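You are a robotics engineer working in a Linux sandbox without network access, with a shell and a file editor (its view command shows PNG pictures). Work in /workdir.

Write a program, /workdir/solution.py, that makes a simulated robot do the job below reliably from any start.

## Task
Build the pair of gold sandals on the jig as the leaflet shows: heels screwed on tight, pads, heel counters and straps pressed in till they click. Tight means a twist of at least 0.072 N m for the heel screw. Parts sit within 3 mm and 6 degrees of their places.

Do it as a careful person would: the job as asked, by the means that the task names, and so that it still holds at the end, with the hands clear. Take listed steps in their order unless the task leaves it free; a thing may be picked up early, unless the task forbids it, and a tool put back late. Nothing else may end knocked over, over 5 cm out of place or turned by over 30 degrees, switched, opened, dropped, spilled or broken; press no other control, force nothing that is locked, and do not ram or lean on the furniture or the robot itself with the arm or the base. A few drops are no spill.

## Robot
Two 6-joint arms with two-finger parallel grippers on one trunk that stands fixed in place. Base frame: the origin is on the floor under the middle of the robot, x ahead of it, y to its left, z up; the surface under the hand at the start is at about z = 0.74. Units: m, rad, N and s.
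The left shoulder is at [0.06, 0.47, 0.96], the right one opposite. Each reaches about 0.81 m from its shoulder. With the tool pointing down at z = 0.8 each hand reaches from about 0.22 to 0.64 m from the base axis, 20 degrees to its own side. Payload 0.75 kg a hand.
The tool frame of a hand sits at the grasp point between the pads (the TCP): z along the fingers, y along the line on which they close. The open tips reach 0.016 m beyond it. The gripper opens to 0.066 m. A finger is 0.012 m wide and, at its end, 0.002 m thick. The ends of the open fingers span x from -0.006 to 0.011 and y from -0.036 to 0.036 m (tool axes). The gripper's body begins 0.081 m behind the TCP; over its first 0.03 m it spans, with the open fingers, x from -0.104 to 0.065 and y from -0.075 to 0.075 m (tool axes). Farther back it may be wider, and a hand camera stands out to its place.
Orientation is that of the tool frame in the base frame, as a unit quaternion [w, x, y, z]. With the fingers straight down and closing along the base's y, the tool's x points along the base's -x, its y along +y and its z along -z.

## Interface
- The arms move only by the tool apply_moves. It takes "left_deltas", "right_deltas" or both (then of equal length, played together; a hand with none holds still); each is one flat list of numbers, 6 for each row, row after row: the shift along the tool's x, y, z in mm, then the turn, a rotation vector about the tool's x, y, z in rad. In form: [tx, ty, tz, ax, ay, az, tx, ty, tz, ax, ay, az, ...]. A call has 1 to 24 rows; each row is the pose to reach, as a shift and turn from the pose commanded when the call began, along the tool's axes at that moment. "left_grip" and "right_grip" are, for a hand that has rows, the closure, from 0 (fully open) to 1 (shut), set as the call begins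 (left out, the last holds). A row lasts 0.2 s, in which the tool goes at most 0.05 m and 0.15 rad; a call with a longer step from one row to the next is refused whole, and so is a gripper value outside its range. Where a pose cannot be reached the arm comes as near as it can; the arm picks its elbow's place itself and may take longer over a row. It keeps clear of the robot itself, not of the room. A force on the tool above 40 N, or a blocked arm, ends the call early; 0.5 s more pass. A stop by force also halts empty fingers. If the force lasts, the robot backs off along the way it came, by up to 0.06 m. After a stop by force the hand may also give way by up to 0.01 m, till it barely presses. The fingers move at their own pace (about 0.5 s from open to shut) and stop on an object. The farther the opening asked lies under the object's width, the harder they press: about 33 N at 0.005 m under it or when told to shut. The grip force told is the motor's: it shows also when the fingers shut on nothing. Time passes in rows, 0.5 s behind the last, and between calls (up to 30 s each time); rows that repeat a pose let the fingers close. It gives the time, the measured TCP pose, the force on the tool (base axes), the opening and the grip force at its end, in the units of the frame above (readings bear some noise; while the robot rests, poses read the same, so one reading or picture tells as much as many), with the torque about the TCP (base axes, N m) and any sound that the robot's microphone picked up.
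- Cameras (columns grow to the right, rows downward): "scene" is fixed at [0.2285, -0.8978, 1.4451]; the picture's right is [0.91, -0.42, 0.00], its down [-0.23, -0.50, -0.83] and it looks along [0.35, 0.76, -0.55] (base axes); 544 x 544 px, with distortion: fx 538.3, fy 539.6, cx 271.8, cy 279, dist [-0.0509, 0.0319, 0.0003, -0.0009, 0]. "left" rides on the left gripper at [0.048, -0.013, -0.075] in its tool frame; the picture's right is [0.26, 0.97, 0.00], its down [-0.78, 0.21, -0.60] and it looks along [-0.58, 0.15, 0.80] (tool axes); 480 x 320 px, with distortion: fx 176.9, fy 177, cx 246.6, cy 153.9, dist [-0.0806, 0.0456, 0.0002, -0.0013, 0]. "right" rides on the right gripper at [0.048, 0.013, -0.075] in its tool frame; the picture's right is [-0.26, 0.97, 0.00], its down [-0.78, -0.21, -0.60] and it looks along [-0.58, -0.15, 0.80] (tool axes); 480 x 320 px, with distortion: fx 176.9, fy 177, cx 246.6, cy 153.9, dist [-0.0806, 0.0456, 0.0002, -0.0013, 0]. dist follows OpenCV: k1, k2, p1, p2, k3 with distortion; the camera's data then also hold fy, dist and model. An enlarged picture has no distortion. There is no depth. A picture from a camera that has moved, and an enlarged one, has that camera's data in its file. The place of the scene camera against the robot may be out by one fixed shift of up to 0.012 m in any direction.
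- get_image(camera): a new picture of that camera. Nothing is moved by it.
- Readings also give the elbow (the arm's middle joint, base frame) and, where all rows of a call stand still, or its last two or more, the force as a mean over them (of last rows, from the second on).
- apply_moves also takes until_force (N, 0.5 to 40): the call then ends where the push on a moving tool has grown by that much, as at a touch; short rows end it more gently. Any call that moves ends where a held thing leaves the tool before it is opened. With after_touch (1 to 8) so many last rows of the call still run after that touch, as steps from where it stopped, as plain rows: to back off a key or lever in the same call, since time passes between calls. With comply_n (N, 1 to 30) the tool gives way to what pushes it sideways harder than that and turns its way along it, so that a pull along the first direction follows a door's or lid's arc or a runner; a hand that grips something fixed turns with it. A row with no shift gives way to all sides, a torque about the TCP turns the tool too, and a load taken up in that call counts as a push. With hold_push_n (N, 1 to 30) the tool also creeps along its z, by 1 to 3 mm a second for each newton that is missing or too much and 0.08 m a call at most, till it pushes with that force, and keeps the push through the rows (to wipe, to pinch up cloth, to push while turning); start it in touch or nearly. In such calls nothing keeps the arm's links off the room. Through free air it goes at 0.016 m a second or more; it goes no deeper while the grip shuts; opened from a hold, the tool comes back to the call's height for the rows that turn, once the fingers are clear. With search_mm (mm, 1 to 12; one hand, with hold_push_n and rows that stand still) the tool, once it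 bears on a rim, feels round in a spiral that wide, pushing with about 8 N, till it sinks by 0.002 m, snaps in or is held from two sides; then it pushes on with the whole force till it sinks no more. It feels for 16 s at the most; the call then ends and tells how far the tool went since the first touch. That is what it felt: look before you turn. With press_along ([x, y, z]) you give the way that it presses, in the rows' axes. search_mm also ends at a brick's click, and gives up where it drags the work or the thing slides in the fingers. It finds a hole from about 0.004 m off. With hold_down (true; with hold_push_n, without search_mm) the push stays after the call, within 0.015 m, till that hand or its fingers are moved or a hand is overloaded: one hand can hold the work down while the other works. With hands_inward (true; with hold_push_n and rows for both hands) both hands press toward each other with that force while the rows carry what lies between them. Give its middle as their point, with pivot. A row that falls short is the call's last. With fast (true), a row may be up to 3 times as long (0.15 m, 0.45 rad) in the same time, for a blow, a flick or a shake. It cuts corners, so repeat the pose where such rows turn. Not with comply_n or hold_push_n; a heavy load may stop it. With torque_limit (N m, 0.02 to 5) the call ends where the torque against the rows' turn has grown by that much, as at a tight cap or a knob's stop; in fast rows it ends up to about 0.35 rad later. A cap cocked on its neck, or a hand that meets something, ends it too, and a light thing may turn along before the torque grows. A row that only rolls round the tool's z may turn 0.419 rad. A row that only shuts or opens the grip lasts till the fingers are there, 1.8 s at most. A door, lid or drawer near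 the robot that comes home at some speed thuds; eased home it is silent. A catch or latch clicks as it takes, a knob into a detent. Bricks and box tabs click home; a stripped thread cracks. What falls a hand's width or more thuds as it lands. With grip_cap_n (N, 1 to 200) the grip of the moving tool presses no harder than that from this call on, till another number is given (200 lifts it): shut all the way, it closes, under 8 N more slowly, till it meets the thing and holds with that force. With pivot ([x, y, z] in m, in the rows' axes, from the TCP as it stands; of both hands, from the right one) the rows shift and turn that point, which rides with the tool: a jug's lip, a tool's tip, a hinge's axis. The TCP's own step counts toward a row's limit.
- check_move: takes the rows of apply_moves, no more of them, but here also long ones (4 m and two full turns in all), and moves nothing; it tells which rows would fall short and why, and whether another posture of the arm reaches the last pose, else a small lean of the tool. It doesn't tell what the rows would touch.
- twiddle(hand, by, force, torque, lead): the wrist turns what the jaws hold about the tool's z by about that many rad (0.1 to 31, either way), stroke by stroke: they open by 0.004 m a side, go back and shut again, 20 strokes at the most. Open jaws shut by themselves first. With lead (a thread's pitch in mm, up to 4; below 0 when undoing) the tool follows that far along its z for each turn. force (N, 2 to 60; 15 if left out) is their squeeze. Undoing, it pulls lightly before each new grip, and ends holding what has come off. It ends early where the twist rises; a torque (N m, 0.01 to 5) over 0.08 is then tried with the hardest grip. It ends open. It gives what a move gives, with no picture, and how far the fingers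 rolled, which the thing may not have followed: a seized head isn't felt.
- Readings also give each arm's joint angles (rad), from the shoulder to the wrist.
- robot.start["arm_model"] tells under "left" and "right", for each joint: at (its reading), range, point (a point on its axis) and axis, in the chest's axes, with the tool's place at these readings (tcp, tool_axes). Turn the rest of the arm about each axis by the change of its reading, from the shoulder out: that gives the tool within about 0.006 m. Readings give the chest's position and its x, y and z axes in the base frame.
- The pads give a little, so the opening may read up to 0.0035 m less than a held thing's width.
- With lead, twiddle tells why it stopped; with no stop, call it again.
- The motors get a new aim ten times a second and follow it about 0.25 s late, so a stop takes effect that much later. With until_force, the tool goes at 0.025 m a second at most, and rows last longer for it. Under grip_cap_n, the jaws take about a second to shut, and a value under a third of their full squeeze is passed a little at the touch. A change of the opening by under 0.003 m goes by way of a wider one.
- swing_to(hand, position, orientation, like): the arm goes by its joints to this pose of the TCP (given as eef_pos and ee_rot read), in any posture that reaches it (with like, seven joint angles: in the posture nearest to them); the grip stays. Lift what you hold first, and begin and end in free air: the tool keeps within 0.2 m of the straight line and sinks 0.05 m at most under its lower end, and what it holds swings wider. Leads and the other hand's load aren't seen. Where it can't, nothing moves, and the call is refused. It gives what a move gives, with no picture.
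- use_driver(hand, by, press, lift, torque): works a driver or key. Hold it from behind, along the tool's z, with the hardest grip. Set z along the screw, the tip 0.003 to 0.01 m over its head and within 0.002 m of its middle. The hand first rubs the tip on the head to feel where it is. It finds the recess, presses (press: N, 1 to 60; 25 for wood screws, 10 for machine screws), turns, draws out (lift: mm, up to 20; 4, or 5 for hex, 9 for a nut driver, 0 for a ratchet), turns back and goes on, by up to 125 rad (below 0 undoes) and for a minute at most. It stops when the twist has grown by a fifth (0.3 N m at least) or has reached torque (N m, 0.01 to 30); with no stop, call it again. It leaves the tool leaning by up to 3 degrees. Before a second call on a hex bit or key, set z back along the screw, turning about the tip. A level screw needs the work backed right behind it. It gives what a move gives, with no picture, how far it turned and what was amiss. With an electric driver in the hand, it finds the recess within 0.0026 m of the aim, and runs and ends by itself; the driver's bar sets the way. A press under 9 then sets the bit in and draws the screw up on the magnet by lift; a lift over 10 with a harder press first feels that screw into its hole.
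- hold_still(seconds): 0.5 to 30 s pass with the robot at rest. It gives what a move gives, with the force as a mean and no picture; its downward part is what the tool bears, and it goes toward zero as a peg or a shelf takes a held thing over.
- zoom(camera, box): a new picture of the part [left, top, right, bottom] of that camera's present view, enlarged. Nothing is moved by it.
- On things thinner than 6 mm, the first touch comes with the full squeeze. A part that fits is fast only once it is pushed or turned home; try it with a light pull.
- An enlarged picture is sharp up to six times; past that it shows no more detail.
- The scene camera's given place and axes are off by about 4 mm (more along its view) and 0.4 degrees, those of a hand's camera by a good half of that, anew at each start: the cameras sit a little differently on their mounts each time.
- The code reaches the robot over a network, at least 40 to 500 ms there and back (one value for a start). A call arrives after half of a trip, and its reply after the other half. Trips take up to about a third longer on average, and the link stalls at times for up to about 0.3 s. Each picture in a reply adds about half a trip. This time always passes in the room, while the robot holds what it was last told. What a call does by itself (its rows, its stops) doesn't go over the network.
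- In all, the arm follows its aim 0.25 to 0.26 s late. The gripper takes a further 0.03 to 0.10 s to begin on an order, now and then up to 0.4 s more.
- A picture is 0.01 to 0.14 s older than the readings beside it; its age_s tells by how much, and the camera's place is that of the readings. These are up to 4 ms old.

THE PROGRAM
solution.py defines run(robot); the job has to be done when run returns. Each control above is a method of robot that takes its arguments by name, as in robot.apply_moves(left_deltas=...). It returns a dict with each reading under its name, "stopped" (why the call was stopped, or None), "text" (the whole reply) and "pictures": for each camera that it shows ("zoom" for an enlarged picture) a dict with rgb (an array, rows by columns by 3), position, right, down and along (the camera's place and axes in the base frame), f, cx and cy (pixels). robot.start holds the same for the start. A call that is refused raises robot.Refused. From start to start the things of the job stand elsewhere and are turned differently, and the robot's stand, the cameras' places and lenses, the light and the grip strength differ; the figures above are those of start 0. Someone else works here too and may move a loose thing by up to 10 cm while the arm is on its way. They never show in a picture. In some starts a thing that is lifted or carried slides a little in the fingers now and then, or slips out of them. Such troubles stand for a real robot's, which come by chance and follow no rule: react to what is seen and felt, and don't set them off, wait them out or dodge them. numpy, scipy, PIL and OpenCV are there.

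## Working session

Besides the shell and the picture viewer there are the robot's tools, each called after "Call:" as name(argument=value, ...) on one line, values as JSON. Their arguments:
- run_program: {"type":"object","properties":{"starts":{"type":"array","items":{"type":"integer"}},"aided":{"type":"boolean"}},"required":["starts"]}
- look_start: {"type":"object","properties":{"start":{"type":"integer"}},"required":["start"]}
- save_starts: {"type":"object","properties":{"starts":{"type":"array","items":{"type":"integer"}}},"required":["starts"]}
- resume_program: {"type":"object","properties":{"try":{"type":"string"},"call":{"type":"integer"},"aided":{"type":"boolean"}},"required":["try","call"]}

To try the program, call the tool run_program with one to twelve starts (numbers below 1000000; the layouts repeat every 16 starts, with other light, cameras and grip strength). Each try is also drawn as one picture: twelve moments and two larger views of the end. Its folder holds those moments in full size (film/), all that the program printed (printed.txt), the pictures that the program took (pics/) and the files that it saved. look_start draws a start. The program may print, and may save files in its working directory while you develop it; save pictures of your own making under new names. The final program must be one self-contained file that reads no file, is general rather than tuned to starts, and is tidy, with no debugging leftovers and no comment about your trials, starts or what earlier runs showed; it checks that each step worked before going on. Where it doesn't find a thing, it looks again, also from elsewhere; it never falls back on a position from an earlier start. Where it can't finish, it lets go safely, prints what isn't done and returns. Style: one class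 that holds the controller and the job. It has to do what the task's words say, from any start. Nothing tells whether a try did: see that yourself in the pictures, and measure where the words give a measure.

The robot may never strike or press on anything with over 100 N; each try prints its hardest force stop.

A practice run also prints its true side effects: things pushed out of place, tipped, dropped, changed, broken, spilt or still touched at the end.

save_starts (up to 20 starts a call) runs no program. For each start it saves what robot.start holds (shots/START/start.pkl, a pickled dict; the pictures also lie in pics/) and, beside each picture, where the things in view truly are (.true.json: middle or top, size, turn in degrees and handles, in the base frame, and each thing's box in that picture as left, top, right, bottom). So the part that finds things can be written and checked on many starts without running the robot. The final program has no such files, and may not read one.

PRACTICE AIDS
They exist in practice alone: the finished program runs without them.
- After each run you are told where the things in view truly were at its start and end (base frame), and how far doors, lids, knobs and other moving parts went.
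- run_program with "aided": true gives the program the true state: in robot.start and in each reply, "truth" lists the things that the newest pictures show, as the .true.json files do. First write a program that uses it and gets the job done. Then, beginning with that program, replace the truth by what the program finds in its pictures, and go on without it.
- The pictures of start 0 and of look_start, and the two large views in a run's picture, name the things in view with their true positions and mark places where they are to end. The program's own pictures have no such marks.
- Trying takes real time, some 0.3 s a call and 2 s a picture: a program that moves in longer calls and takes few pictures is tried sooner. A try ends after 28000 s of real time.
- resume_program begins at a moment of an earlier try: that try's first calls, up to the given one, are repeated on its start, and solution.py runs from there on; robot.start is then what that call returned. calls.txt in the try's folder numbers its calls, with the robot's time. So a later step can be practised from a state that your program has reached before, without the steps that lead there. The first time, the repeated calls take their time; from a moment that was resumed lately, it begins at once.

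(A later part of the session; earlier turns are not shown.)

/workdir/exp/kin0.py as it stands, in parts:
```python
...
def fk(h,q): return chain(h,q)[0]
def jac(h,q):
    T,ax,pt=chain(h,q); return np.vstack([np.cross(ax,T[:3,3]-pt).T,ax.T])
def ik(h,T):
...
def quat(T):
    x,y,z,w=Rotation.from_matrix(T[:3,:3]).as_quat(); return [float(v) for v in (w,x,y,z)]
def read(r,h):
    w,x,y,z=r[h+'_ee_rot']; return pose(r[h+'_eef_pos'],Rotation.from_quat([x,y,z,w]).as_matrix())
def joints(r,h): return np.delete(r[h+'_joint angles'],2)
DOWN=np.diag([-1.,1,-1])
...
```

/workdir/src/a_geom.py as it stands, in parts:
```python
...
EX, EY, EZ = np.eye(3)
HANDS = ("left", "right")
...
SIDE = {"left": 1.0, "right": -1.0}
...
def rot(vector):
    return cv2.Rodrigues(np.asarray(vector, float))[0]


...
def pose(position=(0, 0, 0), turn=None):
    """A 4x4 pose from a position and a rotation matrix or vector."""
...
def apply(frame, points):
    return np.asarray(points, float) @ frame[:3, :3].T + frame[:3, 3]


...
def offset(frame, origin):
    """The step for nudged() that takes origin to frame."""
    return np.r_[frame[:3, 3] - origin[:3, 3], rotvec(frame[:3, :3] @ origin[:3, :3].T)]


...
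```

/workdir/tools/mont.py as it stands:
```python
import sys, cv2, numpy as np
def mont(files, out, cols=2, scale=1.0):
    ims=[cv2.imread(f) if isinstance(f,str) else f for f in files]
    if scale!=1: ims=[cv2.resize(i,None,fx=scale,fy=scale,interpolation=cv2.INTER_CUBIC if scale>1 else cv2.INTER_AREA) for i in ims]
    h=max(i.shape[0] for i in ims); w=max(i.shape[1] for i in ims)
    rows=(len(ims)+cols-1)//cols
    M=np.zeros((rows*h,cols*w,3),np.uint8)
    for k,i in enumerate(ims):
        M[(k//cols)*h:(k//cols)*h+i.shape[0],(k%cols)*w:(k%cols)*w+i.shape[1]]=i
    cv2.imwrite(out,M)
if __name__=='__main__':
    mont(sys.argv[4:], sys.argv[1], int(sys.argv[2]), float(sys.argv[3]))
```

```bash
cd /workdir && cat > exp/ident.py <<'EOF'
from kin0 import *
import pickle
np.set_printoptions(precision=2,suppress=True,linewidth=200)
def qbest(r,h):
    q=joints(r,h); T=read(r,h)
    for i in range(2):
        J=jac(h,q); e=offset(T,fk(h,q)); W=np.r_[[1/1e-4]*3,[1/6e-4]*3]
        A=np.vstack([J*W[:,None],np.eye(6)/6e-4]); b=np.r_[e*W,(joints(r,h)-q)/6e-4]
        q=q+np.linalg.lstsq(A,b,rcond=None)[0]
    return q
if __name__=='__main__':
  for s in [1,2,3,4]:
    log=pickle.load(open(f'/workdir/runs/004_start{s}/log.pkl','rb'))
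    for h in HANDS:
        E=[];Tau=[];Q=[];D=[];seg=[];k=-1
        for kind,cmd,r in log:
            if kind=='swing': k+=1
            q=qbest(r,h); D.append(offset(read(r,h),fk(h,joints(r,h))))
            F=np.r_[r.get(h+'_mean force',r[h+'_contact_force']),r[h+'_moment']]
            E.append(ik(h,cmd[h])-q); Tau.append(jac(h,q).T@F); Q.append(q); seg.append(k)
        E=np.array(E);Tau=np.array(Tau);Q=np.array(Q);seg=np.array(seg)
        print(s,h,'fk err',np.mean(D,0)*1e3,np.std(D,0)*1e3)
        out=[]
        for j in range(6):
            A=np.c_[E[:,j],np.eye(3)[seg]]; x=np.linalg.lstsq(A,Tau[:,j],rcond=None)[0]
            out.append('kp%.0f sag%s sd%.2f'%(-x[0],np.round(-x[1:]/x[0]*1e3,0),np.std(A@x-Tau[:,j])))
        print('   ',' | '.join(out))
        if s==1 and h=='right':
            for i in range(1,24): print(log[i][0][:1],'dcmd',((E[i]+Q[i]-E[i-1]-Q[i-1])*1e3).round(0),'dq',((Q[i]-Q[i-1])*1e3).round(1),'e',(E[i]*1e3).round(1))
EOF
cd exp && python3 ident.py
```

```text
1 left fk err [-0.28  0.17  0.1   0.02 -0.91  0.84] [0.26 0.27 0.29 1.17 1.29 1.2 ]
    kp43 sag[-0.  1.  1.] sd0.11 | kp28 sag[ -3.  -7. -13.] sd0.52 | kp180 sag[-4. -3. -4.] sd0.67 | kp7 sag[ 3. -0. -2.] sd0.07 | kp-9 sag[ -4. -27.  22.] sd0.70 | kp0 sag[-0. -1. -9.] sd0.03
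1 right fk err [-0.38 -0.09  0.03 -0.04 -0.53 -0.95] [0.25 0.28 0.32 1.09 1.08 1.34]
    kp28 sag[-1.  2. -0.] sd0.12 | kp24 sag[-11. -12.  -1.] sd0.58 | kp212 sag[-4. -3. -6.] sd0.87 | kp11 sag[ 0. -0. -3.] sd0.07 | kp90 sag[-5. -1. -2.] sd0.62 | kp2 sag[-0. -1. -4.] sd0.03
m dcmd [ -2. -15.  -9.  27.  34. -31.] dq [ -7.2 -17.1   2.5  29.   23.3 -40.2] e [ -0.4 -38.2  -8.   -0.5   5.1   4.2]
m dcmd [-16.  25.   3. -12. -13.  74.] dq [-10.3  -0.4   0.1 -12.   -4.6  74.7] e [ -5.8 -12.9  -5.4  -0.6  -3.1   3.5]
m dcmd [ 38. -24.  -7.  24.  -3. -10.] dq [32.3  0.1 -3.4 19.1 -0.3 -2.1] e [  0.4 -36.8  -9.4   4.7  -5.5  -4.1]
m dcmd [-27.   0.  16.   3.   9. -37.] dq [-24.4  -0.7   2.6   7.4   2.2 -42.6] e [ -1.9 -35.7   4.3   0.4   1.3   1.8]
m dcmd [ 33.  11.  11. -45. -19. -44.] dq [ 29.2  -0.1  13.3 -42.3 -12.1 -40.2] e [  1.9 -24.7   2.4  -2.5  -5.5  -1.7]
h dcmd [0. 0. 0. 0. 0. 0.] dq [ 0.1 -0.   0.7  0.1 -0.   0.1] e [  1.8 -24.6   1.7  -2.5  -5.5  -1.7]
h dcmd [0. 0. 0. 0. 0. 0.] dq [-0.  -0.5  1.1 -0.2 -0.5  0. ] e [  1.8 -24.2   0.5  -2.3  -5.   -1.8]
m dcmd [ -5. -22. -37. -22.   9.   8.] dq [ -0.7  -5.1 -27.6 -18.5   7.4   1.2] e [ -2.5 -40.7  -9.4  -5.8  -3.    5.4]
m dcmd [-16.   9.  -1.   6. -34.  78.] dq [-16.   -0.2  -2.6  -0.8 -29.7  80.3] e [ -2.2 -31.8  -7.8   0.5  -7.7   3.2]
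m dcmd [ 16.  31.  43.  38.  35. -26.] dq [ 10.7   2.8  32.9  36.7  24.4 -14.9] e [ 2.7 -4.   2.7  1.9  3.  -8. ]
m dcmd [-31.  -6. -17. -53. -52.  10.] dq [-28.2   0.    0.4 -49.6 -45.3  -1.8] e [  0.  -10.5 -14.3  -1.5  -3.6   3.7]
m dcmd [  0. -12. -11.  59.  31.  12.] dq [  0.3   0.  -18.6  54.4  29.2  13.9] e [  0.1 -22.2  -6.8   3.   -1.9   1.8]
h dcmd [0. 0. 0. 0. 0. 0.] dq [ 0.  -0.1 -1.3 -0.5  0.2  0.1] e [  0.  -22.1  -5.5   3.5  -2.1   1.7]
h dcmd [0. 0. 0. 0. 0. 0.] dq [-0.6 -0.1 -1.3  1.5  0.  -0.6] e [  0.6 -22.   -4.2   2.   -2.2   2.3]
m dcmd [  3.   4.   8.   4. -12.   1.] dq [ 2.3 -0.5 -0.2 -0.  -2.   3.2] e [  1.  -17.3   4.2   6.3 -11.7   0.1]
m dcmd [-9. -4. -4. -1. -4. 15.] dq [ -5.8  -0.1   0.4   4.5 -10.3   9.6] e [ -2.  -21.   -0.2   0.8  -5.8   5.2]
m dcmd [ -2.   9.   5.   3.   4. -17.] dq [-0.8  0.   3.7  3.1 -1.7 -8.6] e [ -3.6 -11.7   1.1   0.8   0.3  -3.6]
m dcmd [10. -8.  4.  9. 14.  7.] dq [4.2 0.3 6.1 7.3 8.8 1.7] e [  2.1 -20.3  -1.1   2.2   5.3   1.8]
m dcmd [-1.  8. -7.  7. 15. 20.] dq [ 0.6 -0.1  0.4  6.4 15.6 22.1] e [  0.1 -12.5  -8.5   2.5   4.5  -0.6]
h dcmd [0. 0. 0. 0. 0. 0.] dq [ 0.1  0.3 -0.7  0.6  1.7 -0.1] e [  0.  -12.8  -7.8   1.9   2.8  -0.5]
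h dcmd [0. 0. 0. 0. 0. 0.] dq [ 0.3  0.1  0.  -0.6  0.4  0.3] e [ -0.3 -12.8  -7.8   2.6   2.4  -0.8]
m dcmd [  6.  -7.   0. -14.  -3.  15.] dq [ 1.2 -1.1 -0.3 -7.9  1.9  5.2] e [  4.5 -18.4  -7.5  -3.5  -2.9   8.9]
s dcmd [ -75.  184. -217.   -2. -511. -479.] dq [ -66.7  168.3 -208.8   -7.3 -504.8 -460. ] e [ -3.6  -2.6 -15.4   2.1  -9.6 -10.6]
2 left fk err [-0.23  0.19  0.04 -0.15 -0.55  0.89] [0.25 0.26 0.28 0.98 1.31 1.16]
    kp27 sag[ 0. -2.  2.] sd0.13 | kp25 sag[-10. -12. -16.] sd0.49 | kp199 sag[-4. -4. -4.] sd0.74 | kp9 sag[-1. -0.  4.] sd0.06 | kp-5 sag[-64. -41.  68.] sd0.66 | kp1 sag[-2. -0.  1.] sd0.03
2 right fk err [-0.32 -0.21  0.03 -0.08 -0.56 -0.79] [0.27 0.29 0.35 0.99 1.35 1.24]
    kp39 sag[1. 1. 0.] sd0.11 | kp34 sag[-10.  -5. -18.] sd0.60 | kp207 sag[-4. -3. -4.] sd0.63 | kp12 sag[ 2. -3. -0.] sd0.07 | kp40 sag[ -2.   0. -14.] sd0.73 | kp1 sag[  6. -19.   1.] sd0.03
3 left fk err [-0.3   0.16  0.1  -0.12 -0.52  0.78] [0.25 0.28 0.39 1.1  1.24 1.18]
    kp23 sag[1. 1. 1.] sd0.11 | kp28 sag[-16.  -7. -13.] sd0.54 | kp176 sag[-4. -5. -2.] sd0.86 | kp5 sag[ 1. -4.  1.] sd0.05 | kp52 sag[-2.  1. -5.] sd0.65 | kp2 sag[ 5. -1. -0.] sd0.03
3 right fk err [-0.36 -0.14  0.13  0.22 -0.79 -0.86] [0.24 0.21 0.33 1.07 1.4  1.12]
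    kp41 sag[ 1. -1.  0.] sd0.13 | kp31 sag[-12.  -9.  -9.] sd0.53 | kp164 sag[-2. -1. -5.] sd0.80 | kp13 sag[-1.  1. -2.] sd0.08 | kp53 sag[-2.  6. -4.] sd0.62 | kp1 sag[2. 6. 5.] sd0.03
4 left fk err [-0.29  0.24  0.02  0.01 -0.65  0.67] [0.26 0.28 0.28 1.04 1.07 1.23]
    kp42 sag[-1. -1.  1.] sd0.13 | kp43 sag[-17. -15. -12.] sd0.46 | kp173 sag[-3. -4. -5.] sd0.60 | kp13 sag[-2. -2. -2.] sd0.08 | kp33 sag[-5.  0. -4.] sd0.57 | kp4 sag[-0. -2.  0.] sd0.04
4 right fk err [-0.31 -0.19  0.01  0.08 -0.88 -0.78] [0.25 0.31 0.33 1.13 1.25 1.12]
    kp30 sag[0. 1. 1.] sd0.11 | kp23 sag[-13. -12. -20.] sd0.47 | kp211 sag[-2. -3. -3.] sd0.66 | kp8 sag[-1. -2.  1.] sd0.07 | kp21 sag[ -9.  16. -21.] sd0.63 | kp0 sag[-2339. -2414.  -229.] sd0.03
```

```bash
cd /workdir/exp && cat > ident2.py <<'EOF'
from ident import *
rows=[]
for s in [1,2,3,4]:
    log=pickle.load(open(f'/workdir/runs/004_start{s}/log.pkl','rb'))
    for h in HANDS:
        k=-1;qp=None
        for kind,cmd,r in log:
            if kind=='swing': k+=1
            q=qbest(r,h)
            F=np.r_[r.get(h+'_mean force',r[h+'_contact_force']),r[h+'_moment']]
            if qp is not None: rows.append((s,h,k,kind,q,ik(h,cmd[h])-q,q-qp,F))
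            qp=q
img=np.full((3*300,6*300,3),255,np.uint8)
col={1:(0,0,255),2:(0,160,0),3:(255,0,0),4:(0,0,0)}
for j in range(6):
  for k in range(3):
    cv2.line(img,(j*300,k*300+100),(j*300+290,k*300+100),(200,200,200)); cv2.line(img,(j*300+150,k*300),(j*300+150,k*300+290),(200,200,200))
    for t in range(-4,3): cv2.line(img,(j*300+145,k*300+100-t*40),(j*300+155,k*300+100-t*40),(100,100,100))
for s,h,k,kind,q,e,dq,F in rows:
    if kind!='move': continue
    for j in range(6):
        cv2.circle(img,(int(j*300+150+np.clip(dq[j]*1e3*4,-140,140)),int(k*300+100-e[j]*4e3)),2,col[s],-1 if h=='left' else 1)
cv2.imwrite('../tmp/a.png',img)
# force model
for mode in range(3):
  A=[];b=[];A2=[];b2=[]
  for s,h,k,kind,q,e,dq,F in rows:
    if kind=='swing': continue
    J=jac(h,q)
    M=[np.linalg.inv(J.T)[:3],np.linalg.pinv(J[:3].T),np.linalg.solve(J@J.T+1e-3*np.eye(6),J)[:3]][mode]
    N=[np.linalg.inv(J.T)[3:],np.linalg.pinv(J[3:].T),np.linalg.solve(J@J.T+1e-3*np.eye(6),J)[3:]][mode]
    o=np.kron(np.eye(6)[k*2+(h=='left')],np.eye(3))
    A.append(np.c_[-M*e,o]); b.append(F[:3]);A2.append(np.c_[-N*e,o]); b2.append(F[3:])
  for A,b in((A,b),(A2,b2)):
    A=np.vstack(A);b=np.concatenate(b);x=np.linalg.lstsq(A,b,rcond=None)[0];print(mode,x[:6],np.std(A@x-b),np.std(b))
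EOF
python3 ident2.py
```

```text
0 [ 36.18  58.97  94.88  -8.07 -21.47  -5.88] 1.1682416497921284 2.286491251968945
0 [ 1.91 -2.18 -3.95  3.1  15.39 -0.35] 0.07337323974330157 0.08969651091848219
1 [ 45.63  63.03 209.86  31.13  75.5   -0.  ] 1.2793511703375557 2.286491251968945
1 [ 2.59 -3.17 10.52  6.03 65.14  2.47] 0.07096213284552094 0.08969651091848219
2 [ 36.85  60.47  98.37  -8.21 -20.88  -5.98] 1.1665001305831075 2.286491251968945
2 [ 1.99 -2.23 -4.16  3.16 15.75 -0.35] 0.07332447767440625 0.08969651091848219
```

View /workdir/tmp/a.png

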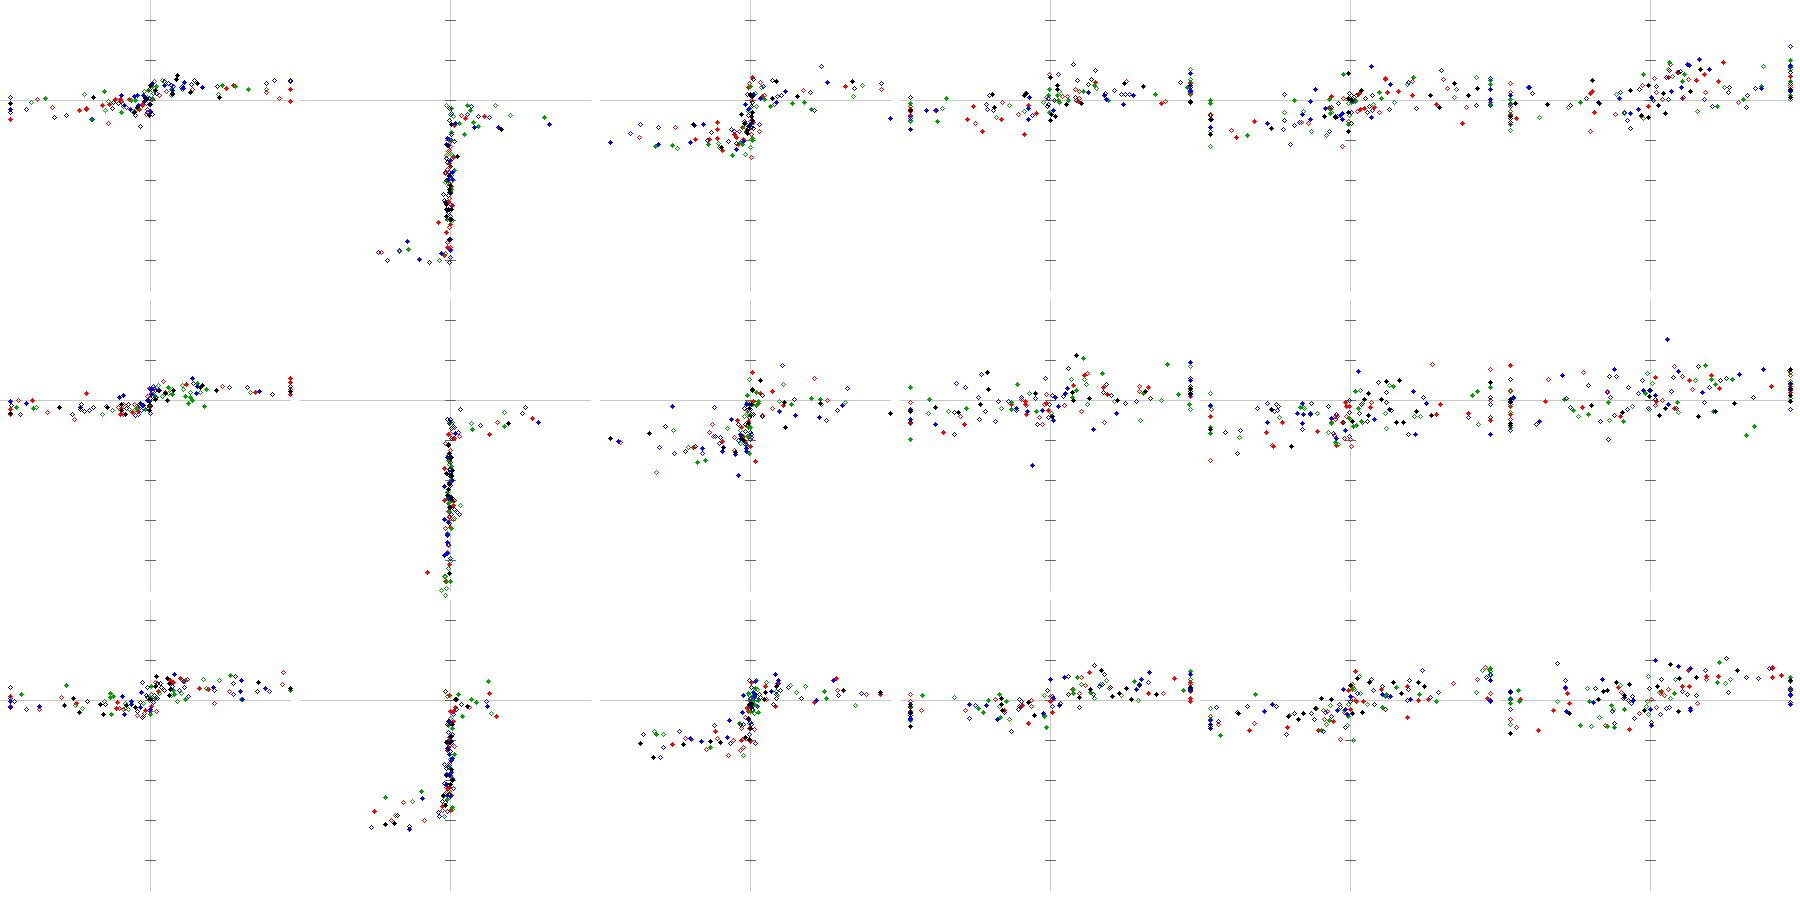

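```bash
cd /workdir
cat > solution.py <<'EOF'
import sys; sys.path.insert(0,'/workdir/exp')
from kin0 import *
import pickle,time
def run(robot):
    rng=np.random.default_rng(int(robot.start['left_eef_pos'][0]*1e4))
    B=np.array([t for t in robot.start['truth'] if 'board' in t['name']][0]['centre'])
    log={'truth':robot.start['truth'],'scene0':robot.start['pictures']['scene'],'views':[],'scene':[]}
    def slim(p):
        p=dict(p); p['png']=cv2.imencode('.png',p.pop('rgb'))[1]; return p
    def park(h):
        T=pose((.25,.55*SIDE[h],1.1),DOWN); robot.swing_to(hand=h,position=list(T[:3,3]),orientation=quat(T))
    park('left');park('right')
    c=robot.start['pictures']['scene']; R=np.array([c['right'],c['down'],c['along']])
    def px(P):
        v=R@(np.array(P)-c['position']); return np.array([c['cx']+c['f']*v[0]/v[2],c['cy']+c['f']*v[1]/v[2]]),c['f']/v[2]
    log['scene'].append(slim(robot.zoom(camera='scene',box=[0,0,544,544])['pictures']['zoom']))
    for dy in (-.34,-.17,0,.17,.34):
        for dx in(-.09,.09):
            u,s=px((B[0]+dx,B[1]+dy,.76)); w=max(45,.11*s); u=np.clip(u,w,544-w)
            log['scene'].append(slim(robot.zoom(camera='scene',box=[int(v) for v in(u[0]-w,u[1]-w,u[0]+w,u[1]+w)])['pictures']['zoom']))
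    for h in HANDS:
        s=SIDE[h]; n=0
        while n<14:
            P=np.array([B[0]+rng.uniform(-.18,.07),B[1]+s*rng.uniform(0,.42),rng.uniform(.88,1.0)])
            T=pose(P,rot([rng.uniform(-.7,.3)*s,rng.uniform(-.5,.5),0])@rot(EZ*rng.uniform(-1.8,1.8))@DOWN)
            q=ik(h,T)
            if q is None or q[2]<.5 or q[4]>2.1 or q[4]<.4 or abs(q[5])>2.9 or abs(q[3])>1.2: continue
            cam=apply(T,[.048,-.013*s,-.075]); al=T[:3,:3]@[-.4,.15*s,.9]; hit=cam+al*(.75-cam[2])/al[2]
            if abs(hit[0]-B[0])>.12 or abs(hit[1]-B[1])>.33 or al[2]>-.7: continue
            try: r=robot.swing_to(hand=h,position=list(P),orientation=quat(T),like=[float(v) for v in np.insert(q,2,0)])
            except robot.Refused as e: print('refused',e); continue
            r=robot.hold_still(seconds=.5)
            pics=[slim(robot.zoom(camera=h,box=b)['pictures']['zoom']) for b in ([0,0,480,320],[10,0,250,160],[230,0,470,160],[120,130,360,290])]
            log['views'].append((h,r,pics)); n+=1
        park(h)
    pickle.dump(log,open('log.pkl','wb'))
EOF
```

```text
(no output)
```

Call:
run_program(starts=[10,5,7], aided=true)

```text
start 10: the program ran to its end; ended at 171 s after 183 calls; force stops 0; side effects: none; picture: runs/005_start10/film.png
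truly, at the start (base frame, m): block heel middle [0.637, 0.227, 0.765], turned -137.0 degrees; left sandal sole middle [0.405, 0.12, 0.775], turned -90.0 degrees; block heel middle [0.438, 0.407, 0.765], turned -25.0 degrees; right sandal sole middle [0.405, -0.24, 0.775], turned -90.0 degrees; heel pad middle [0.265, 0.225, 0.761], turned -90.0 degrees; heel counter middle [0.343, 0.388, 0.76], turned 41.0 degrees; wide strap middle [0.548, 0.352, 0.753], turned 93.0 degrees; bow strap middle [0.592, 0.323, 0.747], turned 93.0 degrees; heel screw middle [0.383, 0.242, 0.758], turned -37.0 degrees; heel pad middle [0.265, -0.345, 0.761], turned -90.0 degrees; heel counter middle [0.34, -0.345, 0.775], turned -90.0 degrees; wide strap middle [0.429, -0.372, 0.773], turned -158.0 degrees; bow strap middle [0.621, -0.421, 0.747], turned 47.0 degrees; sandal jig middle [0.405, -0.06, 0.756], turned -90.0 degrees; sandal kit board middle [0.39, -0.06, 0.767], turned -90.0 degrees; cross screwdriver middle [0.39, -0.438, 0.764], turned 0.0 degrees
truly, at the end (base frame, m): block heel middle [0.637, 0.227, 0.765], turned -137.0 degrees; left sandal sole middle [0.405, 0.12, 0.775], turned -90.0 degrees; block heel middle [0.438, 0.407, 0.765], turned -25.0 degrees; right sandal sole middle [0.405, -0.24, 0.775], turned -90.0 degrees; heel pad middle [0.265, 0.225, 0.761], turned -90.0 degrees; heel counter middle [0.343, 0.388, 0.76], turned 41.0 degrees; wide strap middle [0.548, 0.352, 0.753], turned 93.0 degrees; bow strap middle [0.592, 0.323, 0.747], turned 93.0 degrees; heel screw middle [0.383, 0.242, 0.758], turned -37.0 degrees; heel pad middle [0.265, -0.345, 0.761], turned -90.0 degrees; heel counter middle [0.34, -0.345, 0.775], turned -90.0 degrees;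 wide strap middle [0.429, -0.372, 0.773], turned -158.0 degrees; bow strap middle [0.621, -0.421, 0.747], turned 47.0 degrees; cross screwdriver middle [0.39, -0.438, 0.764], turned 0.0 degrees

start 5: the program ran to its end; ended at 98 s after 183 calls; force stops 0; side effects: none; picture: runs/005_start5/film.png
truly, at the start (base frame, m): block heel middle [0.635, 0.361, 0.765], turned 98.0 degrees; left sandal sole middle [0.555, 0.07, 0.775], turned -90.0 degrees; block heel middle [0.431, 0.237, 0.774], turned -65.0 degrees; right sandal sole middle [0.555, -0.29, 0.775], turned -90.0 degrees; heel screw middle [0.609, 0.296, 0.758], turned -1.0 degrees; heel pad middle [0.415, 0.175, 0.761], turned -90.0 degrees; heel counter middle [0.687, 0.162, 0.77], turned -90.0 degrees; wide strap middle [0.759, 0.269, 0.764], turned -158.0 degrees; bow strap middle [0.448, 0.332, 0.76], turned 29.0 degrees; heel screw middle [0.578, 0.288, 0.758], turned -132.0 degrees; heel pad middle [0.415, -0.395, 0.761], turned -90.0 degrees; heel counter middle [0.768, -0.39, 0.76], turned 62.0 degrees; wide strap middle [0.547, -0.407, 0.773], turned 64.0 degrees; bow strap middle [0.66, -0.395, 0.771], turned -90.0 degrees; sandal kit board middle [0.54, -0.11, 0.767], turned -90.0 degrees; sandal jig middle [0.555, -0.11, 0.756], turned -90.0 degrees
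truly, at the end (base frame, m): block heel middle [0.635, 0.361, 0.765], turned 98.0 degrees; left sandal sole middle [0.555, 0.07, 0.775], turned -90.0 degrees; block heel middle [0.431, 0.237, 0.774], turned -65.0 degrees; right sandal sole middle [0.555, -0.29, 0.775], turned -90.0 degrees; heel screw middle [0.609, 0.296, 0.758], turned -1.0 degrees; heel pad middle [0.415, 0.175, 0.761], turned -90.0 degrees; heel counter middle [0.687, 0.162, 0.77], turned -90.0 degrees; wide strap middle [0.759, 0.269, 0.764], turned -158.0 degrees; bow strap middle [0.448, 0.332, 0.76], turned 29.0 degrees; heel screw middle [0.578, 0.288, 0.758], turned -132.0 degrees; heel pad middle [0.415, -0.395, 0.761], turned -90.0 degrees; heel counter middle [0.768, -0.39, 0.76], turned 62.0 degrees; wide strap middle [0.547, -0.407, 0.773], turned 64.0 degrees; bow strap middle [0.66, -0.395, 0.771], turned -90.0 degrees; cross screwdriver middle [0.54, -0.488, 0.764], turned 0.0 degrees

start 7: the program ran to its end; ended at 95 s after 183 calls; force stops 0; side effects: none; picture: runs/005_start7/film.png
truly, at the start (base frame, m): block heel middle [0.716, 0.207, 0.765], turned -155.0 degrees; left sandal sole middle [0.455, 0.07, 0.775], turned -90.0 degrees; block heel middle [0.394, 0.42, 0.765], turned 56.0 degrees; right sandal sole middle [0.455, -0.29, 0.775], turned -90.0 degrees; heel pad middle [0.315, 0.175, 0.761], turned -90.0 degrees; heel counter middle [0.648, 0.164, 0.761], turned -109.0 degrees; wide strap middle [0.327, 0.292, 0.773], turned -157.0 degrees; bow strap middle [0.346, 0.233, 0.769], turned 157.0 degrees; heel pad middle [0.315, -0.395, 0.761], turned -90.0 degrees; heel counter middle [0.293, -0.317, 0.77], turned 88.0 degrees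; wide strap middle [0.635, -0.441, 0.751], turned -103.0 degrees; bow strap middle [0.488, -0.417, 0.77], turned 57.0 degrees; sandal jig middle [0.455, -0.11, 0.756], turned -90.0 degrees; sandal kit board middle [0.44, -0.11, 0.767], turned -90.0 degrees
truly, at the end (base frame, m): block heel middle [0.716, 0.207, 0.765], turned -155.0 degrees; left sandal sole middle [0.455, 0.07, 0.775], turned -90.0 degrees; block heel middle [0.394, 0.42, 0.765], turned 56.0 degrees; right sandal sole middle [0.455, -0.29, 0.775], turned -90.0 degrees; heel pad middle [0.315, 0.175, 0.761], turned -90.0 degrees; heel counter middle [0.648, 0.164, 0.761], turned -109.0 degrees; wide strap middle [0.327, 0.292, 0.773], turned -157.0 degrees; bow strap middle [0.346, 0.233, 0.769], turned 157.0 degrees; heel pad middle [0.315, -0.395, 0.761], turned -90.0 degrees; heel counter middle [0.293, -0.317, 0.77], turned 88.0 degrees; wide strap middle [0.635, -0.441, 0.751], turned -103.0 degrees; bow strap middle [0.488, -0.417, 0.77], turned 57.0 degrees; cross screwdriver middle [0.44, -0.488, 0.764], turned 0.0 degrees
```

```bash
cd /workdir/exp && cat > ortho.py <<'EOF'
from kin0 import *
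import pickle
def fat(p):
    p=dict(p); p['rgb']=cv2.imdecode(p['png'],1); return p
log=pickle.load(open('../runs/005_start10/log.pkl','rb'))
B=np.array([.39,-.06,.749])
res=.0005
ys=np.arange(.46,-.46,-res); xs=np.arange(.22,-.22,-res)
X,Y=np.meshgrid(xs,ys,indexing='ij'); P=np.stack([X,Y,0*X],-1)+B
out=np.zeros(X.shape+(3,),np.uint8)
for p in log['scene']:
    p=fat(p); R=np.array([p['right'],p['down'],p['along']]); v=(P-p['position'])@R.T
    u=(p['cx']+p['f']*v[...,0]/v[...,2]).astype('f4'); w=(p['cy']+p['f']*v[...,1]/v[...,2]).astype('f4')
    m=(u>0)&(u<543)&(w>0)&(w<543); out[m]=cv2.remap(p['rgb'],u,w,cv2.INTER_LINEAR)[m]
out=out[...,::-1].copy()
for y in range(-450,451,50):
    c=int(round((.46-y/1e3)/res)); cv2.putText(out,str(y),(c-15,12),0,.4,(0,0,255))
    for x in range(-200,201,50):
        r=int(round((.22-x/1e3)/res)); cv2.drawMarker(out,(c,r),(0,0,255),0,7); cv2.putText(out,str(x),(0,r-4),0,.4,(0,0,255))
cv2.imwrite('../tmp/a.png',out)
EOF
python3 ortho.py; cd ..; python3 tools/mont.py tmp/b.png 4 1 $(ls runs/005_start10/pics/*zoom.png | tail -n +68 | head -16)
```

```text
(no output)
```

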